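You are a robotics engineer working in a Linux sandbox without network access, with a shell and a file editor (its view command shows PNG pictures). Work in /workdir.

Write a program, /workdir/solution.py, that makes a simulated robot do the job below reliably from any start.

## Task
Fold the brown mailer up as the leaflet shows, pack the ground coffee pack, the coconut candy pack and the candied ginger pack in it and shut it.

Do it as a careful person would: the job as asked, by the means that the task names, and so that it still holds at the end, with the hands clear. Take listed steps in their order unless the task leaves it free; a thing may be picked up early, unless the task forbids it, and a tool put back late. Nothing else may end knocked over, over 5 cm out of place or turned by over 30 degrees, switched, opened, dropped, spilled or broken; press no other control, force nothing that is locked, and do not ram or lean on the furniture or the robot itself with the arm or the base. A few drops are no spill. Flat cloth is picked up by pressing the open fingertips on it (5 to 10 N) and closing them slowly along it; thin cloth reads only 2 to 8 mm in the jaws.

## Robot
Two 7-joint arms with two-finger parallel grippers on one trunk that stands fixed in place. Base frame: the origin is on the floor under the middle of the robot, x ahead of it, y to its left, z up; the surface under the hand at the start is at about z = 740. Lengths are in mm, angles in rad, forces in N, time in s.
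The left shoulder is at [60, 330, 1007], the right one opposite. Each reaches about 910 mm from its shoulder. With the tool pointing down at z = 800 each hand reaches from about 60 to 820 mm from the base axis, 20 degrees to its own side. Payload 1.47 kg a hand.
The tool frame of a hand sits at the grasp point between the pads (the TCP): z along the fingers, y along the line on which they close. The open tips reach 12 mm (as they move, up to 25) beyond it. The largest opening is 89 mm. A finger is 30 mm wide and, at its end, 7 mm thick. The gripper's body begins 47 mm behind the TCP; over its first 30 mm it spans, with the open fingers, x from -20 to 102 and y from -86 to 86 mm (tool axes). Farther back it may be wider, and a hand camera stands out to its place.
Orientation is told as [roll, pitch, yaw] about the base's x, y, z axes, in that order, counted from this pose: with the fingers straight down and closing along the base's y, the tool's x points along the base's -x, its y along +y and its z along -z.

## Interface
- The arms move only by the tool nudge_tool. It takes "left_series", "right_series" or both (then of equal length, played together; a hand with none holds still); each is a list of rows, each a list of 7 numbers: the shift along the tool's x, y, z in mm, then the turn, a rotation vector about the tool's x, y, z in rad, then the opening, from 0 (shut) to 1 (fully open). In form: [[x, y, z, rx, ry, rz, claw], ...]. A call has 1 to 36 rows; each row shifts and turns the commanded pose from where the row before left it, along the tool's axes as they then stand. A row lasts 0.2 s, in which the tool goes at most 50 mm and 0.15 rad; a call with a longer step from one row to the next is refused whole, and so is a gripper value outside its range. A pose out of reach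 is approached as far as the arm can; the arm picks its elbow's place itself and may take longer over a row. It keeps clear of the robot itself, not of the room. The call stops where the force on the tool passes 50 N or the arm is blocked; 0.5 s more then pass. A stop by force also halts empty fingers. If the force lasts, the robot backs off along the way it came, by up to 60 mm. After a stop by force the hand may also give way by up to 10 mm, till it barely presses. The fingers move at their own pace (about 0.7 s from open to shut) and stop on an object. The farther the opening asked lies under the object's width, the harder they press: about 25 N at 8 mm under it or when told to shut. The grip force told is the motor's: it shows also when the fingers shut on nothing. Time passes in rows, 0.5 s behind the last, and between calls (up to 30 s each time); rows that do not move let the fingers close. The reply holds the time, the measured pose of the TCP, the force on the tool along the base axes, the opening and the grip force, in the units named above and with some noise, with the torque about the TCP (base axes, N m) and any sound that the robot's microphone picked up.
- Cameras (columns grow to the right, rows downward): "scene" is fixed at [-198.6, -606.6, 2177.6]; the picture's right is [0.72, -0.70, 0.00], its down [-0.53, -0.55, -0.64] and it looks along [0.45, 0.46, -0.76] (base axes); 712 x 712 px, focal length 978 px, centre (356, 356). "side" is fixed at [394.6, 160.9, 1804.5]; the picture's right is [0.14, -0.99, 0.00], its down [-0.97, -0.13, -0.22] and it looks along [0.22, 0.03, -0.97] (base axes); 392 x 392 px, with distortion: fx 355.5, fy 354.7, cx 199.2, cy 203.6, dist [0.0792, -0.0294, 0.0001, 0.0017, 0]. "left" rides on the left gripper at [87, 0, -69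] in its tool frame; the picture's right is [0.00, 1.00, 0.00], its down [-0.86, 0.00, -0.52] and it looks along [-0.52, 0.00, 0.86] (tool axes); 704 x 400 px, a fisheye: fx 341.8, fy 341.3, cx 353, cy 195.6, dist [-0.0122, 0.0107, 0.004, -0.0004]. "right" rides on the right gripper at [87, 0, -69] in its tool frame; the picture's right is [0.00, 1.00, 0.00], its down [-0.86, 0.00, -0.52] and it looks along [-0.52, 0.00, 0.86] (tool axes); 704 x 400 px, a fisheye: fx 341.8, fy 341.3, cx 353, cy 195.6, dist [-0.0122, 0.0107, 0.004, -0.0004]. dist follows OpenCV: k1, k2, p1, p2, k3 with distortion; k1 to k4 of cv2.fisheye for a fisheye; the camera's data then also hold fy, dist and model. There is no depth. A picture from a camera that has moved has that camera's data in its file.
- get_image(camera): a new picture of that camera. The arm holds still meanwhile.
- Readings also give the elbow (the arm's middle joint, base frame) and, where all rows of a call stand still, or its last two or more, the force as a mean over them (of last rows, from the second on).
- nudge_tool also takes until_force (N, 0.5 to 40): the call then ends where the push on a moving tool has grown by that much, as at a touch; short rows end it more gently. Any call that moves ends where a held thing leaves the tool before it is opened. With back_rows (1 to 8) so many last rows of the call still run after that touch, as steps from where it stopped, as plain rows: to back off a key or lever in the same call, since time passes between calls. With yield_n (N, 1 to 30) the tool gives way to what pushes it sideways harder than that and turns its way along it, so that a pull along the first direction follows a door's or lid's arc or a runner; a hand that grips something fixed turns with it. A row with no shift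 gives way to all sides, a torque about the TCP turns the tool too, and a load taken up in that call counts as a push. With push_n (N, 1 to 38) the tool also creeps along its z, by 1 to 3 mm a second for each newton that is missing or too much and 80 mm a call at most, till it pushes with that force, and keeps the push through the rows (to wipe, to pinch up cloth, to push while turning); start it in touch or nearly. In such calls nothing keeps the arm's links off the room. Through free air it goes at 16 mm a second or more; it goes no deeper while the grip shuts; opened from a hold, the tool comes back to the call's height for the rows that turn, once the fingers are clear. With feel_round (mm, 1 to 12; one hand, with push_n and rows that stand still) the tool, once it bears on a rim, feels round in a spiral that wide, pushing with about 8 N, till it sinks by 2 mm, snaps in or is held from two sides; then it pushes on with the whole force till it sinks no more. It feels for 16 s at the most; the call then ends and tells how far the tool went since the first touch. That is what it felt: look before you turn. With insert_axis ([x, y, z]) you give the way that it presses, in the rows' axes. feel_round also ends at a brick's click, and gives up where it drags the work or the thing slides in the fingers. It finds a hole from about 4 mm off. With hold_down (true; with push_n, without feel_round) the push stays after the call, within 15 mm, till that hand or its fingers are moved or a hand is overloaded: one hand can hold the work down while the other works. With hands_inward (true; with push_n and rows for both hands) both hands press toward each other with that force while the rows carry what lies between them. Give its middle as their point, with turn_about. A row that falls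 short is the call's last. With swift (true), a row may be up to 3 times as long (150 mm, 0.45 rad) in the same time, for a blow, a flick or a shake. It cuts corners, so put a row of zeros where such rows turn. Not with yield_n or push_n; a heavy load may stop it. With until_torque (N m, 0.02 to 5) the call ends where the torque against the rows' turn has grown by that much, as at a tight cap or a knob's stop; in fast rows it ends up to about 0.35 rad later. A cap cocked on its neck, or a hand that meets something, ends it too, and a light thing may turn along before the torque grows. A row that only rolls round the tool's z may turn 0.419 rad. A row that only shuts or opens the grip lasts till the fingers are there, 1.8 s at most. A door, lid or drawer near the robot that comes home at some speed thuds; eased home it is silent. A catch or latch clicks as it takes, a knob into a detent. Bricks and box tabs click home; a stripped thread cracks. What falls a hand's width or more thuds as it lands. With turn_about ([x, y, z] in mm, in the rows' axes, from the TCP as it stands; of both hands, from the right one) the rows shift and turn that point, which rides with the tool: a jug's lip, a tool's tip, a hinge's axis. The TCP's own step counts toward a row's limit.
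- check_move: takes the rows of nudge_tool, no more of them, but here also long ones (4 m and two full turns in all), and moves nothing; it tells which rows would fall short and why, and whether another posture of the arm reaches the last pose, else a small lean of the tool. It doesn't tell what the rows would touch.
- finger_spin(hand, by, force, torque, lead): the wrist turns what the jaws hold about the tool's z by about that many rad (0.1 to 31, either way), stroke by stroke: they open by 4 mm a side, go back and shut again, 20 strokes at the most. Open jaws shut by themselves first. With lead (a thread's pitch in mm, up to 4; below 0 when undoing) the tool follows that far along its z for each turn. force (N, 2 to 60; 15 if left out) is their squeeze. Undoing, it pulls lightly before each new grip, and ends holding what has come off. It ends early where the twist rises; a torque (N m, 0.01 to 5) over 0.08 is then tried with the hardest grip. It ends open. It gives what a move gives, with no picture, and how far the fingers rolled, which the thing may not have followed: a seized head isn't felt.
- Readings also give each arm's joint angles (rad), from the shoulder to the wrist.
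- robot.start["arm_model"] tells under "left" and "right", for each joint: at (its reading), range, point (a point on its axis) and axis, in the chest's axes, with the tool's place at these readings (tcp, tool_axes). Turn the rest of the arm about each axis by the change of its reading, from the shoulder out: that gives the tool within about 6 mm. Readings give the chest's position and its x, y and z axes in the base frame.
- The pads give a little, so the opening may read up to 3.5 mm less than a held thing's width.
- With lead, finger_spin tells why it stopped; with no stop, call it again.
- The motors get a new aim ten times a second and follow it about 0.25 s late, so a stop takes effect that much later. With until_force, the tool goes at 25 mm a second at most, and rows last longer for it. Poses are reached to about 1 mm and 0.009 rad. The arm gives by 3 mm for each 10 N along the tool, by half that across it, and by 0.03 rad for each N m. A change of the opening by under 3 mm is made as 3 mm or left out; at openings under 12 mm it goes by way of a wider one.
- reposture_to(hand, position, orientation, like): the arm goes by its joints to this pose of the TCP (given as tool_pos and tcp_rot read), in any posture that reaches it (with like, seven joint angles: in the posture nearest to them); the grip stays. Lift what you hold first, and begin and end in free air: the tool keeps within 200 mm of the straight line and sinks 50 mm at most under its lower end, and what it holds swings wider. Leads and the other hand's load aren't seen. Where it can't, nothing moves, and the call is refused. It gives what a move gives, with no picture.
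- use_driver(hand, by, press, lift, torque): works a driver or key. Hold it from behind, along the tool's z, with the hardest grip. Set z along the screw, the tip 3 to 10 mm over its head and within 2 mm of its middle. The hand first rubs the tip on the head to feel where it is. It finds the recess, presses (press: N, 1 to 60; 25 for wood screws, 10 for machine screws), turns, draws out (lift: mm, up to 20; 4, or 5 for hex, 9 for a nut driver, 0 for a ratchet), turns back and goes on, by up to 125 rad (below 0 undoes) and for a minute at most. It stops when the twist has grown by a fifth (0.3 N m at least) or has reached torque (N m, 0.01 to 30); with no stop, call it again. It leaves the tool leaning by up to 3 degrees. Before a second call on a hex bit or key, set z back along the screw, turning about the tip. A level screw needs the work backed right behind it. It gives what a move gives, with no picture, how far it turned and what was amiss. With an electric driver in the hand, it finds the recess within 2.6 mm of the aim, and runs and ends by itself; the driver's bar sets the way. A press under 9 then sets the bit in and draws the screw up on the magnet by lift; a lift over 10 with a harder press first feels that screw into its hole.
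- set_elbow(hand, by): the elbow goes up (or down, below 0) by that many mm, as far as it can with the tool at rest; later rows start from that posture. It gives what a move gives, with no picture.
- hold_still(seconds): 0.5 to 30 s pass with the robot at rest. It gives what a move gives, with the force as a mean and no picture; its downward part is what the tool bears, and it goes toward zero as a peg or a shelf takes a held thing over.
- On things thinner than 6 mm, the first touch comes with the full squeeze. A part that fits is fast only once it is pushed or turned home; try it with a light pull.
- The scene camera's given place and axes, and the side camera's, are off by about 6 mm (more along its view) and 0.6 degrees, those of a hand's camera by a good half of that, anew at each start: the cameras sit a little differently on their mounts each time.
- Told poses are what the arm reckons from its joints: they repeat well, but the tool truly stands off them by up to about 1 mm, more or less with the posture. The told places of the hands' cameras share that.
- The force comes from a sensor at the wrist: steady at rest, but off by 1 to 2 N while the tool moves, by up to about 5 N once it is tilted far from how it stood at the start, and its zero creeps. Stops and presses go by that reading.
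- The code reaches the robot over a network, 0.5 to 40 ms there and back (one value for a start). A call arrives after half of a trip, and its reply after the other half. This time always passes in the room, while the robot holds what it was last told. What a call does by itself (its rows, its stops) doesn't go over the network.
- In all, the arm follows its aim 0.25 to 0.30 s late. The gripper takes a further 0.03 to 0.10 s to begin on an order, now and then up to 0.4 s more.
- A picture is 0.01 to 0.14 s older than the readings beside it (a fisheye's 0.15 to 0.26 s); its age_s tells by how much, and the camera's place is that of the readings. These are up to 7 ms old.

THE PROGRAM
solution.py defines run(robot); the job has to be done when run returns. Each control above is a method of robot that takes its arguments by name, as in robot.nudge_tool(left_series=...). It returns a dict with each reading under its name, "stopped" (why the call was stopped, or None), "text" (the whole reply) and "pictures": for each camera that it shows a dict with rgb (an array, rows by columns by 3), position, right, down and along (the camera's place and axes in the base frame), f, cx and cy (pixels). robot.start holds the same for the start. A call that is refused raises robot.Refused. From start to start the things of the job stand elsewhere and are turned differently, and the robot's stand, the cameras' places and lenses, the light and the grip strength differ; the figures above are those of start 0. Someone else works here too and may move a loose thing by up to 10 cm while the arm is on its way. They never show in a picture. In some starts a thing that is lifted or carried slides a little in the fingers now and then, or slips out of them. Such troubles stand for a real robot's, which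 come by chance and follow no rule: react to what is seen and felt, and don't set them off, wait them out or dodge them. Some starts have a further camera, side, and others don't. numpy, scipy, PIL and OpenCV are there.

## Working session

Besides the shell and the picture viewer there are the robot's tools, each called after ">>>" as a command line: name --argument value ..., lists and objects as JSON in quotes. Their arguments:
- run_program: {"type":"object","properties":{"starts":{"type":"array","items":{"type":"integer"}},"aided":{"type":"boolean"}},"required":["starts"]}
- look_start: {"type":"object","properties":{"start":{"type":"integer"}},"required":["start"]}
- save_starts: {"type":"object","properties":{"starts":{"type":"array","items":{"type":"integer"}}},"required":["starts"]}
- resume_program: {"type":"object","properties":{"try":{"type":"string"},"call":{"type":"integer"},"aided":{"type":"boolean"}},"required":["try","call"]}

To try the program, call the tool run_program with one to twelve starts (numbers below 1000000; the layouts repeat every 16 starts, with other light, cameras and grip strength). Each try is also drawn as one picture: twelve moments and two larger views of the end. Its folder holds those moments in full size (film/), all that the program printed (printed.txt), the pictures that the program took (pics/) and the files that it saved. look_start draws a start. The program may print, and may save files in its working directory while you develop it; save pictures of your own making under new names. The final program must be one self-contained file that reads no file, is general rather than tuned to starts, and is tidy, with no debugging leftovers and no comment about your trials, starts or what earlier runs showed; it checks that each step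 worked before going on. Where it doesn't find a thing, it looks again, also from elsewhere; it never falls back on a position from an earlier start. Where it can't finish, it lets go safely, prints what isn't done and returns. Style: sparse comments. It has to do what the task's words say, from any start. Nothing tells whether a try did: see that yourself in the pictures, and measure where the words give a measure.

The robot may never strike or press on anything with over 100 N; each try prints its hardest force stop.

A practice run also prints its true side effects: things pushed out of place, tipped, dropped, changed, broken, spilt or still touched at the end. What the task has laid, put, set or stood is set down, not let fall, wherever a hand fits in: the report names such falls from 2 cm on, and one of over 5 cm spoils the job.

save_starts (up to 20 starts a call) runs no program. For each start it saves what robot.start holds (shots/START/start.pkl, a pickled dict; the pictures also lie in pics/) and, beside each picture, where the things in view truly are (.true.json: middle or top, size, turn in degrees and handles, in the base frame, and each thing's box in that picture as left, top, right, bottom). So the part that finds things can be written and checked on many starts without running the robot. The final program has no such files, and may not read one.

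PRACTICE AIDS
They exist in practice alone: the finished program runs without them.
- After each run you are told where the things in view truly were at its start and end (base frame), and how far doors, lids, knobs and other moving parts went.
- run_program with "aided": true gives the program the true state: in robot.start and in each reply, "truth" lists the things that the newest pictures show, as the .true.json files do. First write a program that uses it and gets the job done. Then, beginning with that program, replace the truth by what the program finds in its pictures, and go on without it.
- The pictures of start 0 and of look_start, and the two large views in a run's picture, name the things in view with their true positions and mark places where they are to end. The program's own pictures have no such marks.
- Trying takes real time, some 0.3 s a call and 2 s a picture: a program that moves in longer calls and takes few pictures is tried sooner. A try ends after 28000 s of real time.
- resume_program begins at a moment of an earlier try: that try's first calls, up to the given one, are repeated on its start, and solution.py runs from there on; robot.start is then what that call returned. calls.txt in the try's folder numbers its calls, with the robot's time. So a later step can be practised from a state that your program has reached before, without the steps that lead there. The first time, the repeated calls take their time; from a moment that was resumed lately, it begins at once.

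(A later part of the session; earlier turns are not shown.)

```bash
cd /workdir; cut -c1-420 runs/055_start1/log.txt; cat runs/055_start1/printed.txt | tail -5
```

```text
asis 306 30 13 ["row 10, 11, 12, 13 (row 10: the arm would meet the robot's body; short by 10.0 mm and 0.0 rad; another posture", "row 9, 10, 11, 12 (row 9: the arm would meet the robot's body; short by 9.0 mm and 0.0 rad; another posture of", "row 9, 10, 11, 12 (row 9: the arm would meet the robot's body; short by 10.0 mm and 0.0 rad; another posture o"]
asis 306 22 13 ['ok', 'ok', 'ok']
asis 312 30 13 ['ok', 'ok', 'ok']
asis 312 22 13 ['ok', 'ok', 'ok']
asis 320 30 13 ['ok', 'ok', 'ok']
asis 320 22 13 ['ok', 'ok', 'ok']
every row is in reach
up 306 30 21 ['ok', "row 17, 18, 19, 20 (row 17: the arm would meet the robot's body; short by 8.0 mm and 0.0 rad; another posture ", "row 17, 18, 19, 20 (row 17: the arm would meet the robot's body; short by 9.0 mm and 0.0 rad; another posture "]
up 306 22 20 ['ok', 'ok', 'ok']
up 312 30 21 ['ok', 'ok', 'ok']
up 312 22 20 ['ok', 'ok', 'ok']
up 320 30 21 ['ok', 'ok', 'ok']
up 320 22 20 ['ok', 'ok', 'ok']
every row is in reach
out 306 30 21 ["row 18, 19, 20, 21 (row 18: the arm would meet the robot's body; short by 10.0 mm and 0.0 rad; another posture", "row 17, 18, 19, 20 (row 17: the arm would meet the robot's body; short by 10.0 mm and 0.0 rad; another posture", "row 17, 18, 19, 20 (row 17: the arm would meet the robot's body; short by 10.0 mm and 0.0 rad; another posture"]
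out 306 22 20 ["row 18, 19, 20, 21 (row 18: the arm would meet the robot's body; short by 10.0 mm and 0.0 rad; another posture", "row 17, 18, 19, 20 (row 17: the arm would meet the robot's body; short by 10.0 mm and 0.0 rad; another posture", "row 16, 17, 18, 19 (row 16: the arm would meet the robot's body; short by 10.0 mm and 0.0 rad; another posture"]
out 312 30 21 ["row 18, 19, 20, 21 (row 18: the arm would meet the robot's body; short by 9.0 mm and 0.0 rad; another posture ", "row 17, 18, 19, 20 (row 17: the arm would meet the robot's body; short by 9.0 mm and 0.0 rad; another posture ", "row 17, 18, 19, 20 (row 17: the arm would meet the robot's body; short by 10.0 mm and 0.0 rad; another posture"]
out 312 22 20 ['ok', 'ok', 'ok']
out 320 30 21 ["row 18, 19, 20, 21 (row 18: the arm would meet the robot's body; short by 9.0 mm and 0.0 rad; another posture ", "row 17, 18, 19, 20 (row 17: the arm would meet the robot's body; short by 9.0 mm and 0.0 rad; another posture ", "row 17, 18, 19, 20 (row 17: the arm would meet the robot's body; short by 10.0 mm and 0.0 rad; another posture"]
out 320 22 20 ['ok', 'ok', 'ok']
every row is in reach
```

```bash
cd /workdir; wc -l src/*.py; cat src/mk.sh; cat src/a_geo.py src/c_arms.py
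```

```text
  166 src/a_geo.py
  176 src/b_see.py
  227 src/c_arms.py
  168 src/d_poses.py
  469 src/e_job.py
  176 src/z_dev.py
 1382 total
#!/bin/bash
# mk.sh 'USE_TRUTH=3; CHATTY=2'
cd /workdir/src; cat a_geo.py b_see.py c_arms.py d_poses.py e_job.py z_dev.py > ../solution.py
sed -i 's/^    locate.share = share/    SHARE[0] = share/; s/locate\.share/SHARE[0]/' ../solution.py
echo "SHARE = [0]; USE_TRUTH = 0; CHATTY = 1; SAVE = True; RESUME = None; UNTIL = None; RETRY = True; $1" >> ../solution.py
python3 -m py_compile ../solution.py && echo ok
"""Folds the mailer, packs the three packs into it and shuts it. Lengths are in mm, angles in degrees."""
import itertools
import re
from contextlib import suppress

import cv2
import numpy as np
from scipy import ndimage
from scipy.spatial.transform import Rotation

X, Y, Z = np.eye(3)
DOWN = np.diag([-1.0, 1.0, -1.0])
SIDE = {'left': -1, 'right': 1}
OTHER = {'left': 'right', 'right': 'left'}
TABLE = 740.0
JAWS = 88.9
PACKS = ('coffee pack', 'coconut pack', 'ginger pack')


class Trouble(Exception):
    pass


def vec(*a):
    return np.array(a, float)


def unit(v):
    return v / np.linalg.norm(v)


def sin(angle):
    return np.sin(np.radians(angle))


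def cos(angle):
    return np.cos(np.radians(angle))


def wrap(angle):
    return (angle + 180) % 360 - 180


def rot(axis, angle):
    return Rotation.from_rotvec(axis * np.radians(angle)).as_matrix()


def frame(z, x):
    z = unit(z)
    x = unit(x - z * (x @ z))
    return np.column_stack([x, np.cross(z, x), z])


def reach(gap):
    """How far the fingertips stand out beyond the TCP at this opening."""
    return np.sqrt(55 ** 2 - (gap / 2 - 9) ** 2) - 29.95


# ---------------------------------------------------------------- shapes

class Panel:
    """A convex slab, hinged on its parent: its half-spaces, points along its rims and points on its face."""

    def __init__(self, outline, parent=None, hinge=Z, axis=X, thick=3):
        self.parent, self.hinge, self.axis = parent, hinge, axis
        corners = np.array([(*c, 0) for c in outline], float)
        normals, offsets, rim, runs = [Z, -Z], [thick, 0], [], []
        for a, b in zip(corners, np.roll(corners, -1, 0)):
            out = unit(np.cross(b - a, Z))
            normals.append(out * np.sign(out @ (a - corners.mean(0))))
            offsets.append(normals[-1] @ a)
            n = max(1, int(np.linalg.norm(b - a) / 7))
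            rim += [a + (b - a) * (k + 0.5) / n + z * Z for k in range(n) for z in (0, thick)]
            runs += [unit(b - a)] * 2 * n
        self.normals, self.offsets, self.rim, self.runs = map(np.array, (normals, offsets, rim, runs))
        grid = np.mgrid[-207:208:18, -100:250:20, thick:thick + 1].reshape(3, -1).T * vec(1, 1, 1)
        self.face = grid[np.all(grid @ self.normals[2:].T < self.offsets[2:] - 1, 1)]


def mirrored(half):
    return half + [(-u, v) for u, v in half[::-1]]


def blank():
    """The mailer's panels, in its own axes: x along the box, y towards the lid, z up from the table."""
    panels = {
        'base': Panel(mirrored([(103, -52), (103, 52)])),
        'front': Panel(mirrored([(100, -105), (100, -52)]), 'base', vec(0, -52, 1.5), -X),
        'back': Panel(mirrored([(100, 52), (100, 105)]), 'base', vec(0, 52, 1.5)),
        'lid': Panel(mirrored([(92, 105), (92, 204)]), 'back', vec(0, 105, 1.5)),
        'tuck': Panel(mirrored([(89, 204), (89, 234), (82, 246), (68, 252)]), 'lid', vec(0, 204, 1.5)),
    }
    ear = [(100, 54), (145, 54), (148, 57), (148, 88), (124, 101), (100, 103)]
    wing = [(92, 107), (104, 111), (117, 121), (128, 134), (137.5, 152), (137.5, 183), (92, 199)]
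    for side, s in SIDE.items():
        for name, parent, outline in (
                ('front ear', 'front', [(u, -v) for u, v in ear]),
                ('back ear', 'back', ear),
                ('wing', 'lid', wing),
                ('outer', 'base', [(103, -53), (156, -53), (156, 53), (103, 53)]),
                ('top', side + ' outer', [(156, -50), (163, -49), (163, 49), (156, 50)]),
                ('inner', side + ' top', [(163, -48.5), (215, -46), (215, 46), (163, 48.5)])):
            panels[f'{side} {name}'] = Panel([(s * u, v) for u, v in outline], parent,
                                             vec(s * outline[0][0], 0, 1.5), -s * Y)
    return panels


MAILER = blank()
PACK = {'body': Panel(mirrored([(22, -35), (22, 35)]), thick=22)}


class Thing:
    """Where the mailer or a pack lies and how it is folded, and hand poses told in its axes."""

    def __init__(self, name, x, y, yaw, angles=()):
        self.name, self.origin, self.yaw, self.axes = name, vec(x, y, TABLE), yaw, rot(Z, yaw)
        self.shape = PACK if name in PACKS else MAILER
        self.angles = dict.fromkeys(self.shape, 0.0) | dict(angles)

    def moved(self, x, y, yaw):
        return Thing(self.name, self.origin[0] + x, self.origin[1] + y, self.yaw + yaw, self.angles)

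    def folded(self, angles):
        return Thing(self.name, *self.origin[:2], self.yaw, self.angles | angles)

    def panels(self):
        """Each panel with its turn and shift."""
        placed = {None: (None, self.axes, self.origin)}
        for name, panel in self.shape.items():
            _, R, t = placed[panel.parent]
            turn = rot(panel.axis, self.angles[name])
            placed[name] = panel, R @ turn, t + R @ (panel.hinge - turn @ panel.hinge)
        return [placed[name] for name in self.shape]

    def rims(self):
        parts = [(panel.rim @ R.T + t, panel.runs @ R.T) for panel, R, t in self.panels()]
        return [np.vstack(part) for part in zip(*parts)]

    def faces(self):
        return np.vstack([panel.face @ R.T + t for panel, R, t in self.panels()])

    def covers(self, eye, points):
        """Which of the rays from the eye through these points meet it."""
        met = np.zeros(len(points), bool)
        for panel, R, t in self.panels():
            rate = panel.normals @ R.T @ (points - eye).T + 1e-9
            far = (panel.offsets - panel.normals @ R.T @ (eye - t))[:, None] / rate
            met |= np.where(rate < 0, far, 0).max(0) < np.where(rate > 0, far, np.inf).min(0)
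        return met

    def at(self, point):
        return self.origin + self.axes @ point

    def off(self, other):
        """Roughly how far its points lie from those of the other."""
        size = 35 if self.shape is PACK else 100
        return np.linalg.norm(self.origin - other.origin) + size * abs(np.radians(wrap(self.yaw - other.yaw)))

    def tips(self, point, R, gap=0):
        """The pose with the middle between the fingertips at this point."""
        return self.at(point - R[:, 2] * reach(gap)), self.axes @ R, gap

    def touch(self, point, normal, R):
        """The pose with the shut fingers' end against the face that has this outward normal."""
        n = R.T @ normal
        return self.tips(point + normal * (15 * abs(n[0]) + 6 * abs(n[1])), R)


# ---------------------------------------------------------------- moving

STAY = None, None, None
ELBOW_UP = 0, 0, 0, 115, 0, 69, -120
ELBOW_OUT = -61, 42, 75, 110, -33, 75, -92  # keeps the wrist off its stop when the hand leans far to its own side


def swing_and_yaw(hand, R):
    """Splits an orientation into a tilt and a yaw, counted the way that this wrist turns far."""
    axis = np.cross(-Z, R[:, 2])
    size = np.linalg.norm(axis)
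    swing = axis / max(size, 1e-9) * np.arctan2(size, -R[2, 2])
    M = Rotation.from_rotvec(-swing).as_matrix() @ R @ DOWN
    return swing, (45 - SIDE[hand] * np.degrees(np.arctan2(M[1, 0], M[0, 0]))) % 360 - 45


def yawed(hand, yaw):
    return rot(Z, -SIDE[hand] * yaw) @ DOWN


def blend(hand, Ra, Rb, t):
    (sa, ya), (sb, yb) = swing_and_yaw(hand, Ra), swing_and_yaw(hand, Rb)
    return Rotation.from_rotvec(sa + (sb - sa) * t).as_matrix() @ yawed(hand, ya + (yb - ya) * t)


def shoulder(hand):
    return vec(60, -330 * SIDE[hand], 1007)


def stretch(hand, pose):
    """Distance from the shoulder to the wrist; the arm gives out at about 640."""
    fingers = pose[1][:, 2]
    wrist = pose[0] - 247 * fingers - shoulder(hand)
    along = wrist @ fingers
    return np.hypot(np.linalg.norm(wrist - along * fingers) - 76, along)


def bearing(hand, point):
    """How far inward of straight ahead a point lies, seen from the shoulder."""
    x, y, _ = point - shoulder(hand)
    return np.degrees(np.arctan2(SIDE[hand] * y, x))


def reaches(hand, pose):
    return stretch(hand, pose) < 615 and 15 < swing_and_yaw(hand, pose[1])[1] + bearing(hand, pose[0]) < 340


def shifted(pose, by):
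    return pose[0] + by, *pose[1:]


def raised(pose, by):
    return shifted(pose, by * Z)


def backed(pose, by):
    return shifted(pose, -by * pose[1][:, 2])


def swung(pose, point, axis, angle):
    turn = rot(axis, angle)
    return point + turn @ (pose[0] - point), turn @ pose[1], pose[2]


def along_with(pose, thing, goal):
    """The pose as it goes along when the thing is moved to the goal."""
    turn = goal.axes @ thing.axes.T
    return goal.origin + turn @ (pose[0] - thing.origin), turn @ pose[1], pose[2]


class Arms:
    """Moves the hands through poses: place, axes and opening, in the base frame."""

    def __init__(self, robot):
        self.robot, self.last, self.clicks, self.holding = robot, {}, 0, set()
        self.note(robot.start)
        self.aim = {hand: (*self.pose(hand), min(self.gap(hand), JAWS)) for hand in SIDE}

    def note(self, reply):
        self.last = {**self.last, **reply}
        self.clicks += 'click' in reply.get('text', '').partition('heard:')[2].partition('\n')[0]
        return reply

    def pose(self, hand):
        return vec(*self.last[hand + '_tool_pos']), Rotation.from_euler('xyz', self.last[hand + '_tcp_rot']).as_matrix() @ DOWN

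    def gap(self, hand):
        return self.last[hand + '_gripper_width']

    def grips(self, hand):
        """Whether something keeps the jaws from shutting as far as they were told."""
        return self.gap(hand) > self.aim[hand][2] + 1.2

    def force(self, hand):
        return vec(*self.last[hand + '_wrist_force'])

    def picture(self, camera):
        return self.note(self.robot.get_image(camera=camera))['pictures'][camera]

    def _steps(self, ways, step, turn):
        """Cuts the hands' ways into equally many short steps."""
        poses = {hand: [self.aim[hand]] for hand in ways}
        for i in range(max(map(len, ways.values()))):
            legs, n = {}, 1
            for hand, way in ways.items():
                a = poses[hand][-1]
                b = [old if new is None else new for old, new in zip(a, way[min(i, len(way) - 1)])]
                turns = [blend(hand, a[1], b[1], t) for t in np.linspace(0, 1, 5)]
                angle = 4 * max(Rotation.from_matrix(p.T @ q).magnitude() for p, q in zip(turns, turns[1:]))
                n = max(n, np.linalg.norm(b[0] - a[0]) / step, angle / turn)
                legs[hand] = a, b
            n = int(np.ceil(n - 1e-6))
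            for hand, (a, b) in legs.items():
                poses[hand] += [(a[0] + (b[0] - a[0]) * k / n, blend(hand, a[1], b[1], k / n), b[2]) for k in range(1, n + 1)]
        return {hand: way[1:] for hand, way in poses.items()}

    def _rows(self, hand, poses):
        return [[*map(float, a[1].T @ (b[0] - a[0])), *map(float, Rotation.from_matrix(a[1].T @ b[1]).as_rotvec()),
                 float(np.clip(b[2] / JAWS, 0, 1))] for a, b in zip([self.aim[hand]] + poses, poses)]

    def move(self, ways, step=40, turn=0.13, wait=0, **options):
        """Runs each hand through its poses, in which None keeps a part, and then waits that many seconds.
        Returns whether the touch that was asked for ended it."""
        poses = {hand: way + way[-1:] * round(5 * wait) for hand, way in self._steps(ways, step, turn).items()}
        done, total, again = 0, max(map(len, poses.values())), 4
        while done < total:
            series = {hand + '_series': self._rows(hand, way[done:done + 36]) for hand, way in poses.items()}
            try:
                reply = self.note(self.robot.nudge_tool(**series, **options))
            except self.robot.Refused as refusal:
                raise Trouble(refusal)
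            why = reply['stopped'] or next((line for line in reply['text'].split('\n') if 'out of reach' in line), None)
            if not why:
                done = min(done + 36, total)
                self.aim.update({hand: way[done - 1] for hand, way in poses.items()})
                continue
            found = re.search(r'row (\d+)', why)
            row = min(done + int(found.group(1)) - 1, total - 1) if found else done
            holders = {hand: [self.aim[hand]] for hand in self.holding - poses.keys()}
            for hand in SIDE:
                force, gap = self.force(hand), (poses[hand][row] if hand in poses else self.aim[hand])[2]
                give = force * vec(0.15, 0.15, 0.3) * (np.linalg.norm(force) > 2)
                self.aim[hand] = shifted((*self.pose(hand), gap), -give)
            if 'as was asked' in why:
                return True
            if 'held thing' not in why or not again:
                raise Trouble(why)
            if holders:
                self.move(holders)
            done, again = max(row - 1, 0), again - 1
        for hand in poses.keys() - self.holding:
            if np.linalg.norm(self.force(hand)) < 1:
                (p, R, gap), (seen, axes) = self.aim[hand], self.pose(hand)
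                self.aim[hand] = p + 0.6 * (seen - p), blend(hand, R, axes, 0.5), gap
        return False

    def go(self, hand, *poses, **how):
        return self.move({hand: list(poses)}, **how)

    def twisted(self, hand):
        """Whether the joints that turn about their links have drifted far from the elbow-up posture."""
        turn, yaw = bearing(hand, self.pose(hand)[0]), swing_and_yaw(hand, self.pose(hand)[1])[1]
        return max(abs(np.degrees(self.last[hand + '_joint angles'][::2]) - (turn, 0, 0, turn + yaw - 180))) > 55

    def posture(self, hand, joints):
        """Takes up the posture nearest to these joint angles, at a place well clear of the work."""
        place = vec(540, -340 * SIDE[hand], 1010)
        with suppress(Trouble):
            self.go(hand, (place, yawed(hand, 60), None))
        with suppress(self.robot.Refused):
            self.note(self.robot.reposture_to(hand=hand, position=place.tolist(), like=np.radians(joints).tolist(),
                                              orientation=[0, 0, -SIDE[hand] * np.pi / 3]))
            self.aim[hand] = *self.pose(hand), self.aim[hand][2]

    def feel(self, hand, *poses):
        """Goes slowly, and no farther if it meets something."""
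        if self.go(hand, *poses, step=10, until_force=7):
            raise Trouble('something is in the way')

    def jaws(self, hand, gap):
        self.go(hand, (None, None, gap), wait=0.6)

    def bear(self, hand, push, most, zero=0):
        """Sinks the hand, by that many mm at most, till it pushes straight down with this force."""
        self.holding.add(hand)
        start = self.pose(hand)[0]
        outward = unit((start - shoulder(hand)) * vec(1, 1, 0))
        for _ in range(16):
            p, force = self.aim[hand][0], self.force(hand) - zero
            down = min(0.3 * (push - force[2]), 5, most - start[2] + self.pose(hand)[0][2])
            if abs(down) < 0.04 * push:
                break
            self.go(hand, (p - down * (Z + 0.28 * outward) + 0.1 * force * vec(1, 1, 0), None, None), step=2.5, wait=0.2)
        return self.force(hand)[2] > 0.7 * push

    def press(self, hand, pose, push):
        """Sets the fingertips down at this pose and presses straight down."""
        self.feel(hand, raised(pose, 4))
        zero = self.force(hand)
        self.go(hand, pose)
        if not self.bear(hand, push, 8, zero):
            raise Trouble('nothing bears under the fingers')

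    def lift(self, hand, by=40):
        """Ends a press and raises the hand."""
        p = self.pose(hand)[0]
        self.go(hand, (p + Z, None, None), step=4)
        self.holding.discard(hand)
        self.go(hand, (p + by * Z, None, None))

    def release(self, hand, gap=30, by=60):
        """Ends a grip and draws the hand back."""
        self.go(hand, (*self.pose(hand), None), step=3)
        self.jaws(hand, gap)
        self.holding.discard(hand)
        self.go(hand, backed(self.aim[hand], by), step=20)

    def back_off(self):
        """Lets go and draws the hands up, first the one that was working."""
        for hand in sorted(SIDE, key=self.holding.__contains__):
            with suppress(Trouble):
                self.release(hand, min(self.gap(hand) + 22, JAWS) if self.grips(hand) else None)
            self.holding.discard(hand)
            with suppress(Trouble):
                self.go(hand, raised(self.aim[hand], max(0, 980 - self.aim[hand][0][2])), step=20)
```

```bash
cd /workdir; cat src/d_poses.py; cat src/z_dev.py
```

```text
# ---------------------------------------------------------------- poses at the mailer (s: -1 on its left, 1 on its right)

def leaning(side=0, front=0, camera=-Y):
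    """Tool axes with the hand leaning out to the right and to the front by these angles."""
    return frame(vec(-np.tan(np.radians(side)), np.tan(np.radians(front)), -1), camera)


def between(at, knots, *tables):
    return [np.interp(at, knots, table) for table in tables]


def home(hand):
    return vec(390, -340 * SIDE[hand], 1020), yawed(hand, 45), None


def stroke(box, shift, turn, edge):
    """The hands' ways in a drag of the blank part of the way, and where it should end. It lags them a little."""
    sites = mirrored([(103, -50), (160, 0)] + [(103, 50), (95, 105), (80, 198)] * int(box.angles['back'] < 10))
    shift, turn = shift * min(1, 100 / max(np.linalg.norm(shift), 1)), np.clip(turn, -50, 50)

    def gone(part):
        turned = box.moved(0, 0, part * turn)
        return turned.moved(*(box.at(55 * Y) + part * shift - turned.at(55 * Y))[:2], 0)

    def way(hand, site, track):
        lean = np.interp(max(b.at(site)[0] for b in track), (450, 750), (0, 28))
        R = rot(Y, -lean) @ rot(X, 6 * SIDE[hand]) @ yawed(hand, 25)
        return [b.touch(site, Z, b.axes.T @ R) for b in track]

    for part in (1, 0.7, 0.4):
        track, options = [gone(k) for k in np.linspace(0, part / 0.85, 5)], []
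        for pair in itertools.permutations(sites, 2):
            ways = {hand: way(hand, vec(*site, 3), track) for hand, site in zip(SIDE, pair)}
            left, right = (np.array([pose[0] for pose in ways[hand]]) for hand in SIDE)
            apart, near = min(left[:, 1] - right[:, 1]), min(*left[:, 0], *right[:, 0]) - edge
            if apart > 180 and near > 25 and all(reaches(hand, pose) for hand in SIDE for pose in ways[hand]):
                options.append((min(apart, 230) + min(near, 60), ways))
        if options:
            return max(options, key=lambda option: option[0])[1], gone(part)
    raise Trouble('the blank lies out of reach')


def pack_grips(pack, leans=(12,), widths=(44,)):
    """Grips on a pack: hand, pose with the jaws open, width between them, and how awkward it is."""
    for hand, lean, width, turn in itertools.product(SIDE, leans, widths, (0, 180)):
        across = pack.moved(0, 0, turn + 90 * (width > 44))
        pose = *across.tips(max(10, 3 + 15 * abs(sin(lean))) * Z, leaning(0, lean), width)[:2], min(width + 30, JAWS)
        yaw, far = swing_and_yaw(hand, pose[1])[1], stretch(hand, pose)
        if reaches(hand, pose) and reaches(hand, backed(pose, 110)) and pack.origin[1] * SIDE[hand] < 60:
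            yield hand, pose, width, abs(yaw) / 20 + abs(lean) / 3 + max(far, 560) / 5 + width / 2


def flank(box, point):
    """The shut fingers from the front, with their upper flank at this point."""
    R = leaning(0, 30)
    return box.tips(point - 15 * R[:, 0] * np.sign(R[2, 0]) + 18 * R[:, 2], R)


def under_front(box, angle):
    """Lifting the front wall and the base together, about the back crease."""
    return flank(box, vec(35, 52 - 157 * cos(angle) - 1.5 * sin(angle), 157 * sin(angle)))


def round_front(box, angle):
    along, normal = vec(0, -cos(angle), sin(angle)), vec(0, -sin(angle), -cos(angle))
    hinge = vec(35, -52, 1.5) + 1.5 * normal
    return flank(box, hinge + 53 * along) if angle < 60 else box.touch(hinge + 38 * along, normal, leaning(0, 30))


def round_back(box, angle):
    u, r, side = between(angle, (15, 45, 100, 112, 120, 128, 135), (125, 118, 112, 100, 60, 0, -20),
                         (118, 118, 115, 110, 90, 50, 38), (50, 50, 50, 40, 15, 0, 0))
    R = leaning(side, camera=Y)
    along, normal = vec(0, cos(angle), sin(angle)), vec(0, sin(angle), -cos(angle))
    past_wing = max(0, R[:, 2] @ normal) * (140 - u) / sin(50)
    return box.touch(vec(u, 52, 1.5) + r * along + (1.5 + past_wing) * normal, normal, R)


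def round_back_ear(box, s, angle):
    side, front, z, r, v = between(angle, (0, 50, 90, 130), (50, 48, 25, 5), (0, 12, 20, 18), (14, 16, 20, 22),
                                   (40, 37, 33, 33), (52, 52, 52, 57))
    along, normal = vec(s * cos(angle), -sin(angle), 0), vec(s * sin(angle), cos(angle), 0)
    return box.touch(vec(s * 100, v, z) + r * along + 1.5 * normal, normal, leaning(s * side, front))


def round_front_ear(box, s, angle):
    along, normal = vec(s * cos(angle), sin(angle), 0), vec(s * sin(angle), -cos(angle), 0)
    return box.touch(vec(s * 100, -52, 14) + 33 * along + 1.5 * normal, normal, leaning())


def round_wing(box, s, angle):
    side, front = between(angle, (0, 50, 90, 130, 160), (35, 35, 20, 5, 0), (0, 10, 18, 22, 25))
    along, normal = vec(s * cos(angle), -sin(angle), 0), vec(s * sin(angle), cos(angle), 0)
    return box.touch(vec(s * 92, 52, 112) + 38 * along + 1.5 * normal, normal, leaning(s * side, front))


def inner_finger(box, s, corner, v, R, gap):
    """The pose with the inner finger's outer corner at this (distance from the middle, height)."""
    inward = R[:, 1] * np.sign(-s * R[0, 1])
    return box.tips(vec(s * corner[0], v, corner[1]) - (gap / 2 + 6) * inward, R, gap)


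def raising_side(box, s, angle):
    side, front, v = between(angle, (20, 45, 60, 90), (30, 30, 32, 22), (0, 0, 5, 12), (-35, -25, -15, -3))
    along, normal = vec(cos(angle), sin(angle)), vec(sin(angle), -cos(angle))
    corner = vec(103, 1.5) + 1.5 * normal
    if angle < 60:
        corner += 112 * along + 22 * vec(-sin(side), -cos(side)) + 6 * vec(cos(side), -sin(side))
    else:
        corner += np.interp(angle, (60, 90), (90, 97)) * along + np.interp(angle, (60, 80), (6, 0)) * normal
    return inner_finger(box, s, corner, v, leaning(s * side, front), 0)


def on_inner_wall(angle, r):
    """A point on the inner wall and its normal, seen from the front, with it tipped this far over the outer one."""
    top = min(0.9 * angle, 88)
    along, normal = vec(-sin(angle), cos(angle)), vec(cos(angle), sin(angle))
    return vec(103 - 7 * sin(top), 54.5 + 7 * cos(top)) + r * along + 1.5 * normal, normal


def tipping_side(box, s, angle, r):
    (u, z), (nu, nz) = on_inner_wall(angle, r)
    return box.touch(vec(s * u, -3, z), vec(s * nu, 0, nz), leaning(s * np.interp(angle, (0, 60), (26, 0)), 12))


def rolling_side(box, s, angle, gap):
    corner = on_inner_wall(angle, 36)[0] + vec(-6, 2)
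    return inner_finger(box, s, corner, -3, leaning(s * np.interp(angle, (95, 115), (-6, 0)), 12), gap)


def pinching_side(box, s, gap, z, outer_pad=104.5):
    return box.tips(vec(s * (outer_pad - gap / 2), -3, z), leaning(0, 12), gap)


def wringing_side(box, s, lean, z):
    """The jaws lean inward on the double wall: the inner tip at its foot, the outer pad at its top."""
    gap = 10 * cos(lean) + (55 - z) * sin(lean)
    return *box.tips(vec(s * (94.5 + gap / 2), -3, z), leaning(-s * lean, 12), gap)[:2], 0


def lid_point(lid, tuck, along_lid, along_tuck=0, out=0):
    """A point of the lid, or of the tuck flap, that far outside its middle plane."""
    last = lid + tuck if along_tuck else lid
    return (vec(0, 52, 54.5) + along_lid * vec(0, -sin(lid), cos(lid)) + along_tuck * vec(0, -sin(last), cos(last))
            + out * vec(0, cos(last), sin(last)))


def on_tuck(box, lid, tuck, gap, r=26):
    return *box.tips(lid_point(lid, tuck, 99, r), rot(X, lid + tuck) @ leaning(45, camera=-X), 3)[:2], gap


def behind_lid(box, lid):
    """The open jaws upright, with the rear fingertip on the lid's outside."""
    return box.tips(20 * X + lid_point(lid, 0, 82, 0, 1.5) - 37.5 * Y, leaning(camera=X), 75)


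def astride(box, lid, tuck, along_lid):
    """The jaws astride the edge between lid and tuck flap, one fingertip on each."""
    rear, front = lid_point(lid, tuck, along_lid, 0, 1.5), lid_point(lid, tuck, 99, 33, 1.5)
    return box.tips(20 * X + (rear + front) / 2, frame(np.cross(rear - front, X), X), np.linalg.norm(rear - front))


def pushing_lid(box, z, lean, gap=49):
    """The rear fingertip at this height on the lid, the front one clear of the front wall."""
    R = rot(X, lean) @ leaning(camera=X)
    return box.tips(vec(20, gap - 60, z) + gap / 2 * R[:, 1], R, gap)


# ================================================================ development aids
import pickle, sys, traceback, time
np.set_printoptions(precision=1, suppress=True, linewidth=200)
NAMES = {'coffee pack': 'ground coffee pack', 'coconut pack': 'coconut candy pack', 'ginger pack': 'candied ginger pack', 'mailer': 'brown mailer'}
TRUTH, CALLS, JOB, LOOKS = {}, [-1], [], [0]
_note, _move, _locate = Arms.note, Arms.move, locate


def short(n):
    return n.replace('brown mailer ', '').replace(' wall', '').replace('lid wing', 'wing').replace(' flap', '')


def log(*a):
    with open('log.txt', 'a') as f: print(f'[{CALLS[0]}]', *a, file=f)


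def noted(self, reply):
    CALLS[0] += 1
    tr = reply.get('truth') or []
    if isinstance(tr, dict): tr = tr['things']
    for t in tr: TRUTH[short(t['name'])] = t | {'call': CALLS[0]}
    if 'text' in reply and CALLS[0] > 0:
        ex = [l for l in reply['text'].split('\n') if not l.startswith(('t:', 'left_', 'right_', 'chest', 'stopped')) and 'allow a turn' not in l and 'picture' not in l and 'stops so far' not in l and l.strip() not in ('', 'taken')]
        if ex: log('  note:', [e[:150] for e in ex])
        if reply.get('stopped'): log('  stop:', reply['stopped'][:90])
    return _note(self, reply)


class Recorder:
    def __init__(self, robot):
        self._robot = robot

    def __getattr__(self, name):
        f = getattr(self._robot, name)
        if name not in ('nudge_tool', 'reposture_to', 'set_elbow'): return f

        def call(**k):
            try:
                r = f(**k)
            except self._robot.Refused as e:
                log('REFUSED', name, str(e)[:200])
                raise
            if name == 'reposture_to': log('  reposture', k['hand'], np.degrees(r[k['hand'] + '_joint angles']).round(), 't', r['t'])
            who = [f'{x.name}:{x.lineno}' for x in traceback.extract_stack() if x.name not in ('moved', 'go', 'move', 'call', 'managed', 'watched', 'manage', 'run')][-2:]
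            with open('moves.pkl', 'ab') as out: pickle.dump((CALLS[0] + 1, name, k, {n: v for n, v in r.items() if n.startswith(('left_', 'right_', 'stopped', 'text')) or n == 't'}, who, JOB[1:]), out)
            return r
        return call


def true_thing(name, since=4):
    t = TRUTH.get(NAMES[name])
    if not t: return None
    thing = Thing(name, *t['centre'][:2], t['yaw'])
    if name == 'mailer':
        thing = thing.folded({n: TRUTH[n]['now'] for n in MAILER if n in TRUTH and 'now' in TRUTH[n]})
        pts = [(vec(0, 0), t['centre'][:2])] + [(vec(*p), TRUTH[n]['pivot'][:2]) for n, p in (('front', (0, -51.5)), ('back', (0, 51.5)), ('left outer', (-103, 0)), ('right outer', (103, 0)))
               if n in TRUTH and TRUTH[n]['call'] >= t['call'] - 3]
        if len(pts) > 2 and t['tilt'] < 2:
            A = [r for p, _ in pts for r in ([1, 0, *(rot(Z, t['yaw'] + 90)[:1, :2] @ p)], [0, 1, *(rot(Z, t['yaw'] + 90)[1:2, :2] @ p)])] + [[0, 0, 57.3]]
            b = [c for p, q in pts for c in vec(*q) - thing.at(vec(*p, 0))[:2]] + [0]
            d = np.linalg.lstsq(np.array(A), np.array(b), rcond=None)[0]
            thing = thing.moved(d[0], d[1], np.degrees(d[2]))
    return thing


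def angles_text(angles, names=None):
    return ' '.join(f"{''.join(w[0] for w in n.split())}={v:.0f}" for n, v in angles.items() if abs(v) > 2.5 and (names is None or n in names))


def spied(thing, views, loose=(), *a, **k):
    t0 = time.time()
    found = _locate(thing, views, loose, *a, **k)
    share, true = locate.share, true_thing(thing.name)
    LOOKS[0] += 1
    pack = lambda t: t and (t.name, *t.origin[:2], t.yaw, t.angles)
    if SAVE:
        small = [(v.hand, {**v.picture, 'rgb': cv2.imencode('.png', v.picture['rgb'])[1]}) for v in views]
        pickle.dump(dict(views=small, tones=JOB[0].tones, mounts=dict(JOB[0].mounts), prior=pack(thing), loose=dict(loose), true=pack(true), args=(a, k), step=JOB[1]), open(f'look{LOOKS[0]:03d}.pkl', 'wb'))
    text = f'look{LOOKS[0]} {thing.name} x{len(views)} share {share:.2f} '
    if found:
        text += f'{found.origin[:2]} {found.yaw:.1f} {angles_text(found.angles)}'
    if true:
        fresh = [n for n in MAILER if n in TRUTH and TRUTH[n]['call'] > CALLS[0] - 4]
        turn = found and wrap(2 * (found.yaw - true.yaw)) / 2
        text += (f' ERR {found.origin[:2] - true.origin[:2]} {turn:.1f}' if found else ' NONE') + f" TRUE {angles_text(true.angles, fresh)} tilt {TRUTH[NAMES[thing.name]]['tilt']}"
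        if USE_TRUTH == 'all' or USE_TRUTH and (not found or found.moved(0, 0, true.yaw - found.yaw + turn).off(true) > (USE_TRUTH if thing.name == 'mailer' else 15)):
            text += ' USED TRUTH'
            found = true.folded({n: thing.angles[n] for n in true.angles if n not in fresh})
    log(text)
    return found


def moved(self, ways, step=40, turn=0.13, wait=0, **options):
    out = _move(self, ways, step, turn, wait, **options)
    who = [f for f in traceback.extract_stack() if f.name not in ('moved', 'go', 'feel')][-1]
    if JOB and step <= 15 and who.name not in ('bear', 'lift', 'release') and CHATTY:
        box = JOB[0].box
        text = ' '.join(f"{h[0]}:{box.axes.T @ (self.pose(h)[0] + self.pose(h)[1][:, 2] * reach(self.gap(h)) - box.origin)} F{box.axes.T @ self.force(h)} w{self.gap(h)}" for h in SIDE if h in ways or h in self.holding)
        if CHATTY > 1 and TRUTH and 'until_force' not in options:
            for c in ('scene', *ways): self.picture(c)
            m = TRUTH['brown mailer']
            text += f" | {m['centre']} {m['yaw']} {m['tilt']} " + angles_text(true_thing('mailer').angles, [n for n in MAILER if n in TRUTH and TRUTH[n]['call'] > CALLS[0] - 2])
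        log(f"{who.name}:{who.lineno} t={self.last['t']:.0f}", text)
    return out


Arms.note, Arms.move, locate = noted, moved, spied


def remember(job, name):
    pack = lambda t: t and (t.name, *t.origin[:2], t.yaw, t.angles)
    state = dict(tones=job.tones, mounts=job.mounts, box=pack(job.box), edge=job.edge, packs={n: pack(p) for n, p in job.packs.items()}, step=name, aim=job.arms.aim, calls=CALLS[0])
    pickle.dump(state, open(f'state{CALLS[0]:04d}.pkl', 'wb'))


_manage, _steps, _calibrate, _coloured = Job.manage, Job.steps, Job.calibrate, coloured


_bend = bend


def bend(thing, name, views):
    out = _bend(thing, name, views)
    t = TRUTH.get(name, {})
    log(f"  bend {name} {out:.0f} want {thing.angles[name]:.0f} true {t.get('now')} age {CALLS[0] - t.get('call', 0)}")
    return out


def snapshot(job):
    for c in ('scene', 'left', 'right'): job.arms.picture(c)
    if TRUTH:
        box = true_thing('mailer')
        log('  truth', box.origin[:2], f'{box.yaw:.1f}', angles_text(box.angles), [(n[:3], *np.int32(box.axes.T @ (vec(*TRUTH[NAMES[n]]['centre']) - box.origin)).tolist(), round(wrap(2 * (TRUTH[NAMES[n]]['yaw'] - box.yaw)) / 2)) for n in PACKS if NAMES[n] in TRUTH])


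def managed(job, name, step, *details):
    JOB[:] = job, name
    remember(job, name)
    log(f"===== {name} t={job.arms.last['t']:.0f} edge {job.edge} clicks {job.arms.clicks}")
    if name == UNTIL: return False

    def watched(*details):
        try:
            step(*details)
        except Trouble as trouble:
            log('TROUBLE', trouble, [f'{f.name}:{f.lineno}' for f in traceback.extract_tb(sys.exc_info()[2])][1:5])
            snapshot(job)
            if not RETRY: raise SystemExit
            raise
        if step.__name__ == 'calibrate': log('mounts', job.mounts)
        if step.__name__ == 'pack': log('colour', [round(coloured(job.packs[details[0]], [v]), 2) for v in job.seen])
        if TRUTH and step.__name__ in ('pack', 'shut', 'roll_side', 'crease_tuck'): snapshot(job)

    return _manage(job, name, watched, *details)


def resumed(job):
    steps = _steps(job)
    if not RESUME: return steps
    state = pickle.load(open(RESUME, 'rb'))
    job.tones, job.mounts, job.edge = state['tones'], state['mounts'], state['edge']
    job.box, job.packs = Thing(*state['box']), {n: Thing(*p) for n, p in state['packs'].items()}
    CALLS[0] += state['calls']
    return steps[[s[0] for s in steps].index(state['step']):]


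Job.manage, Job.steps, _run = managed, resumed, run


def run(robot):
    try:
        _run(Recorder(robot))
    except SystemExit:
        pass
```

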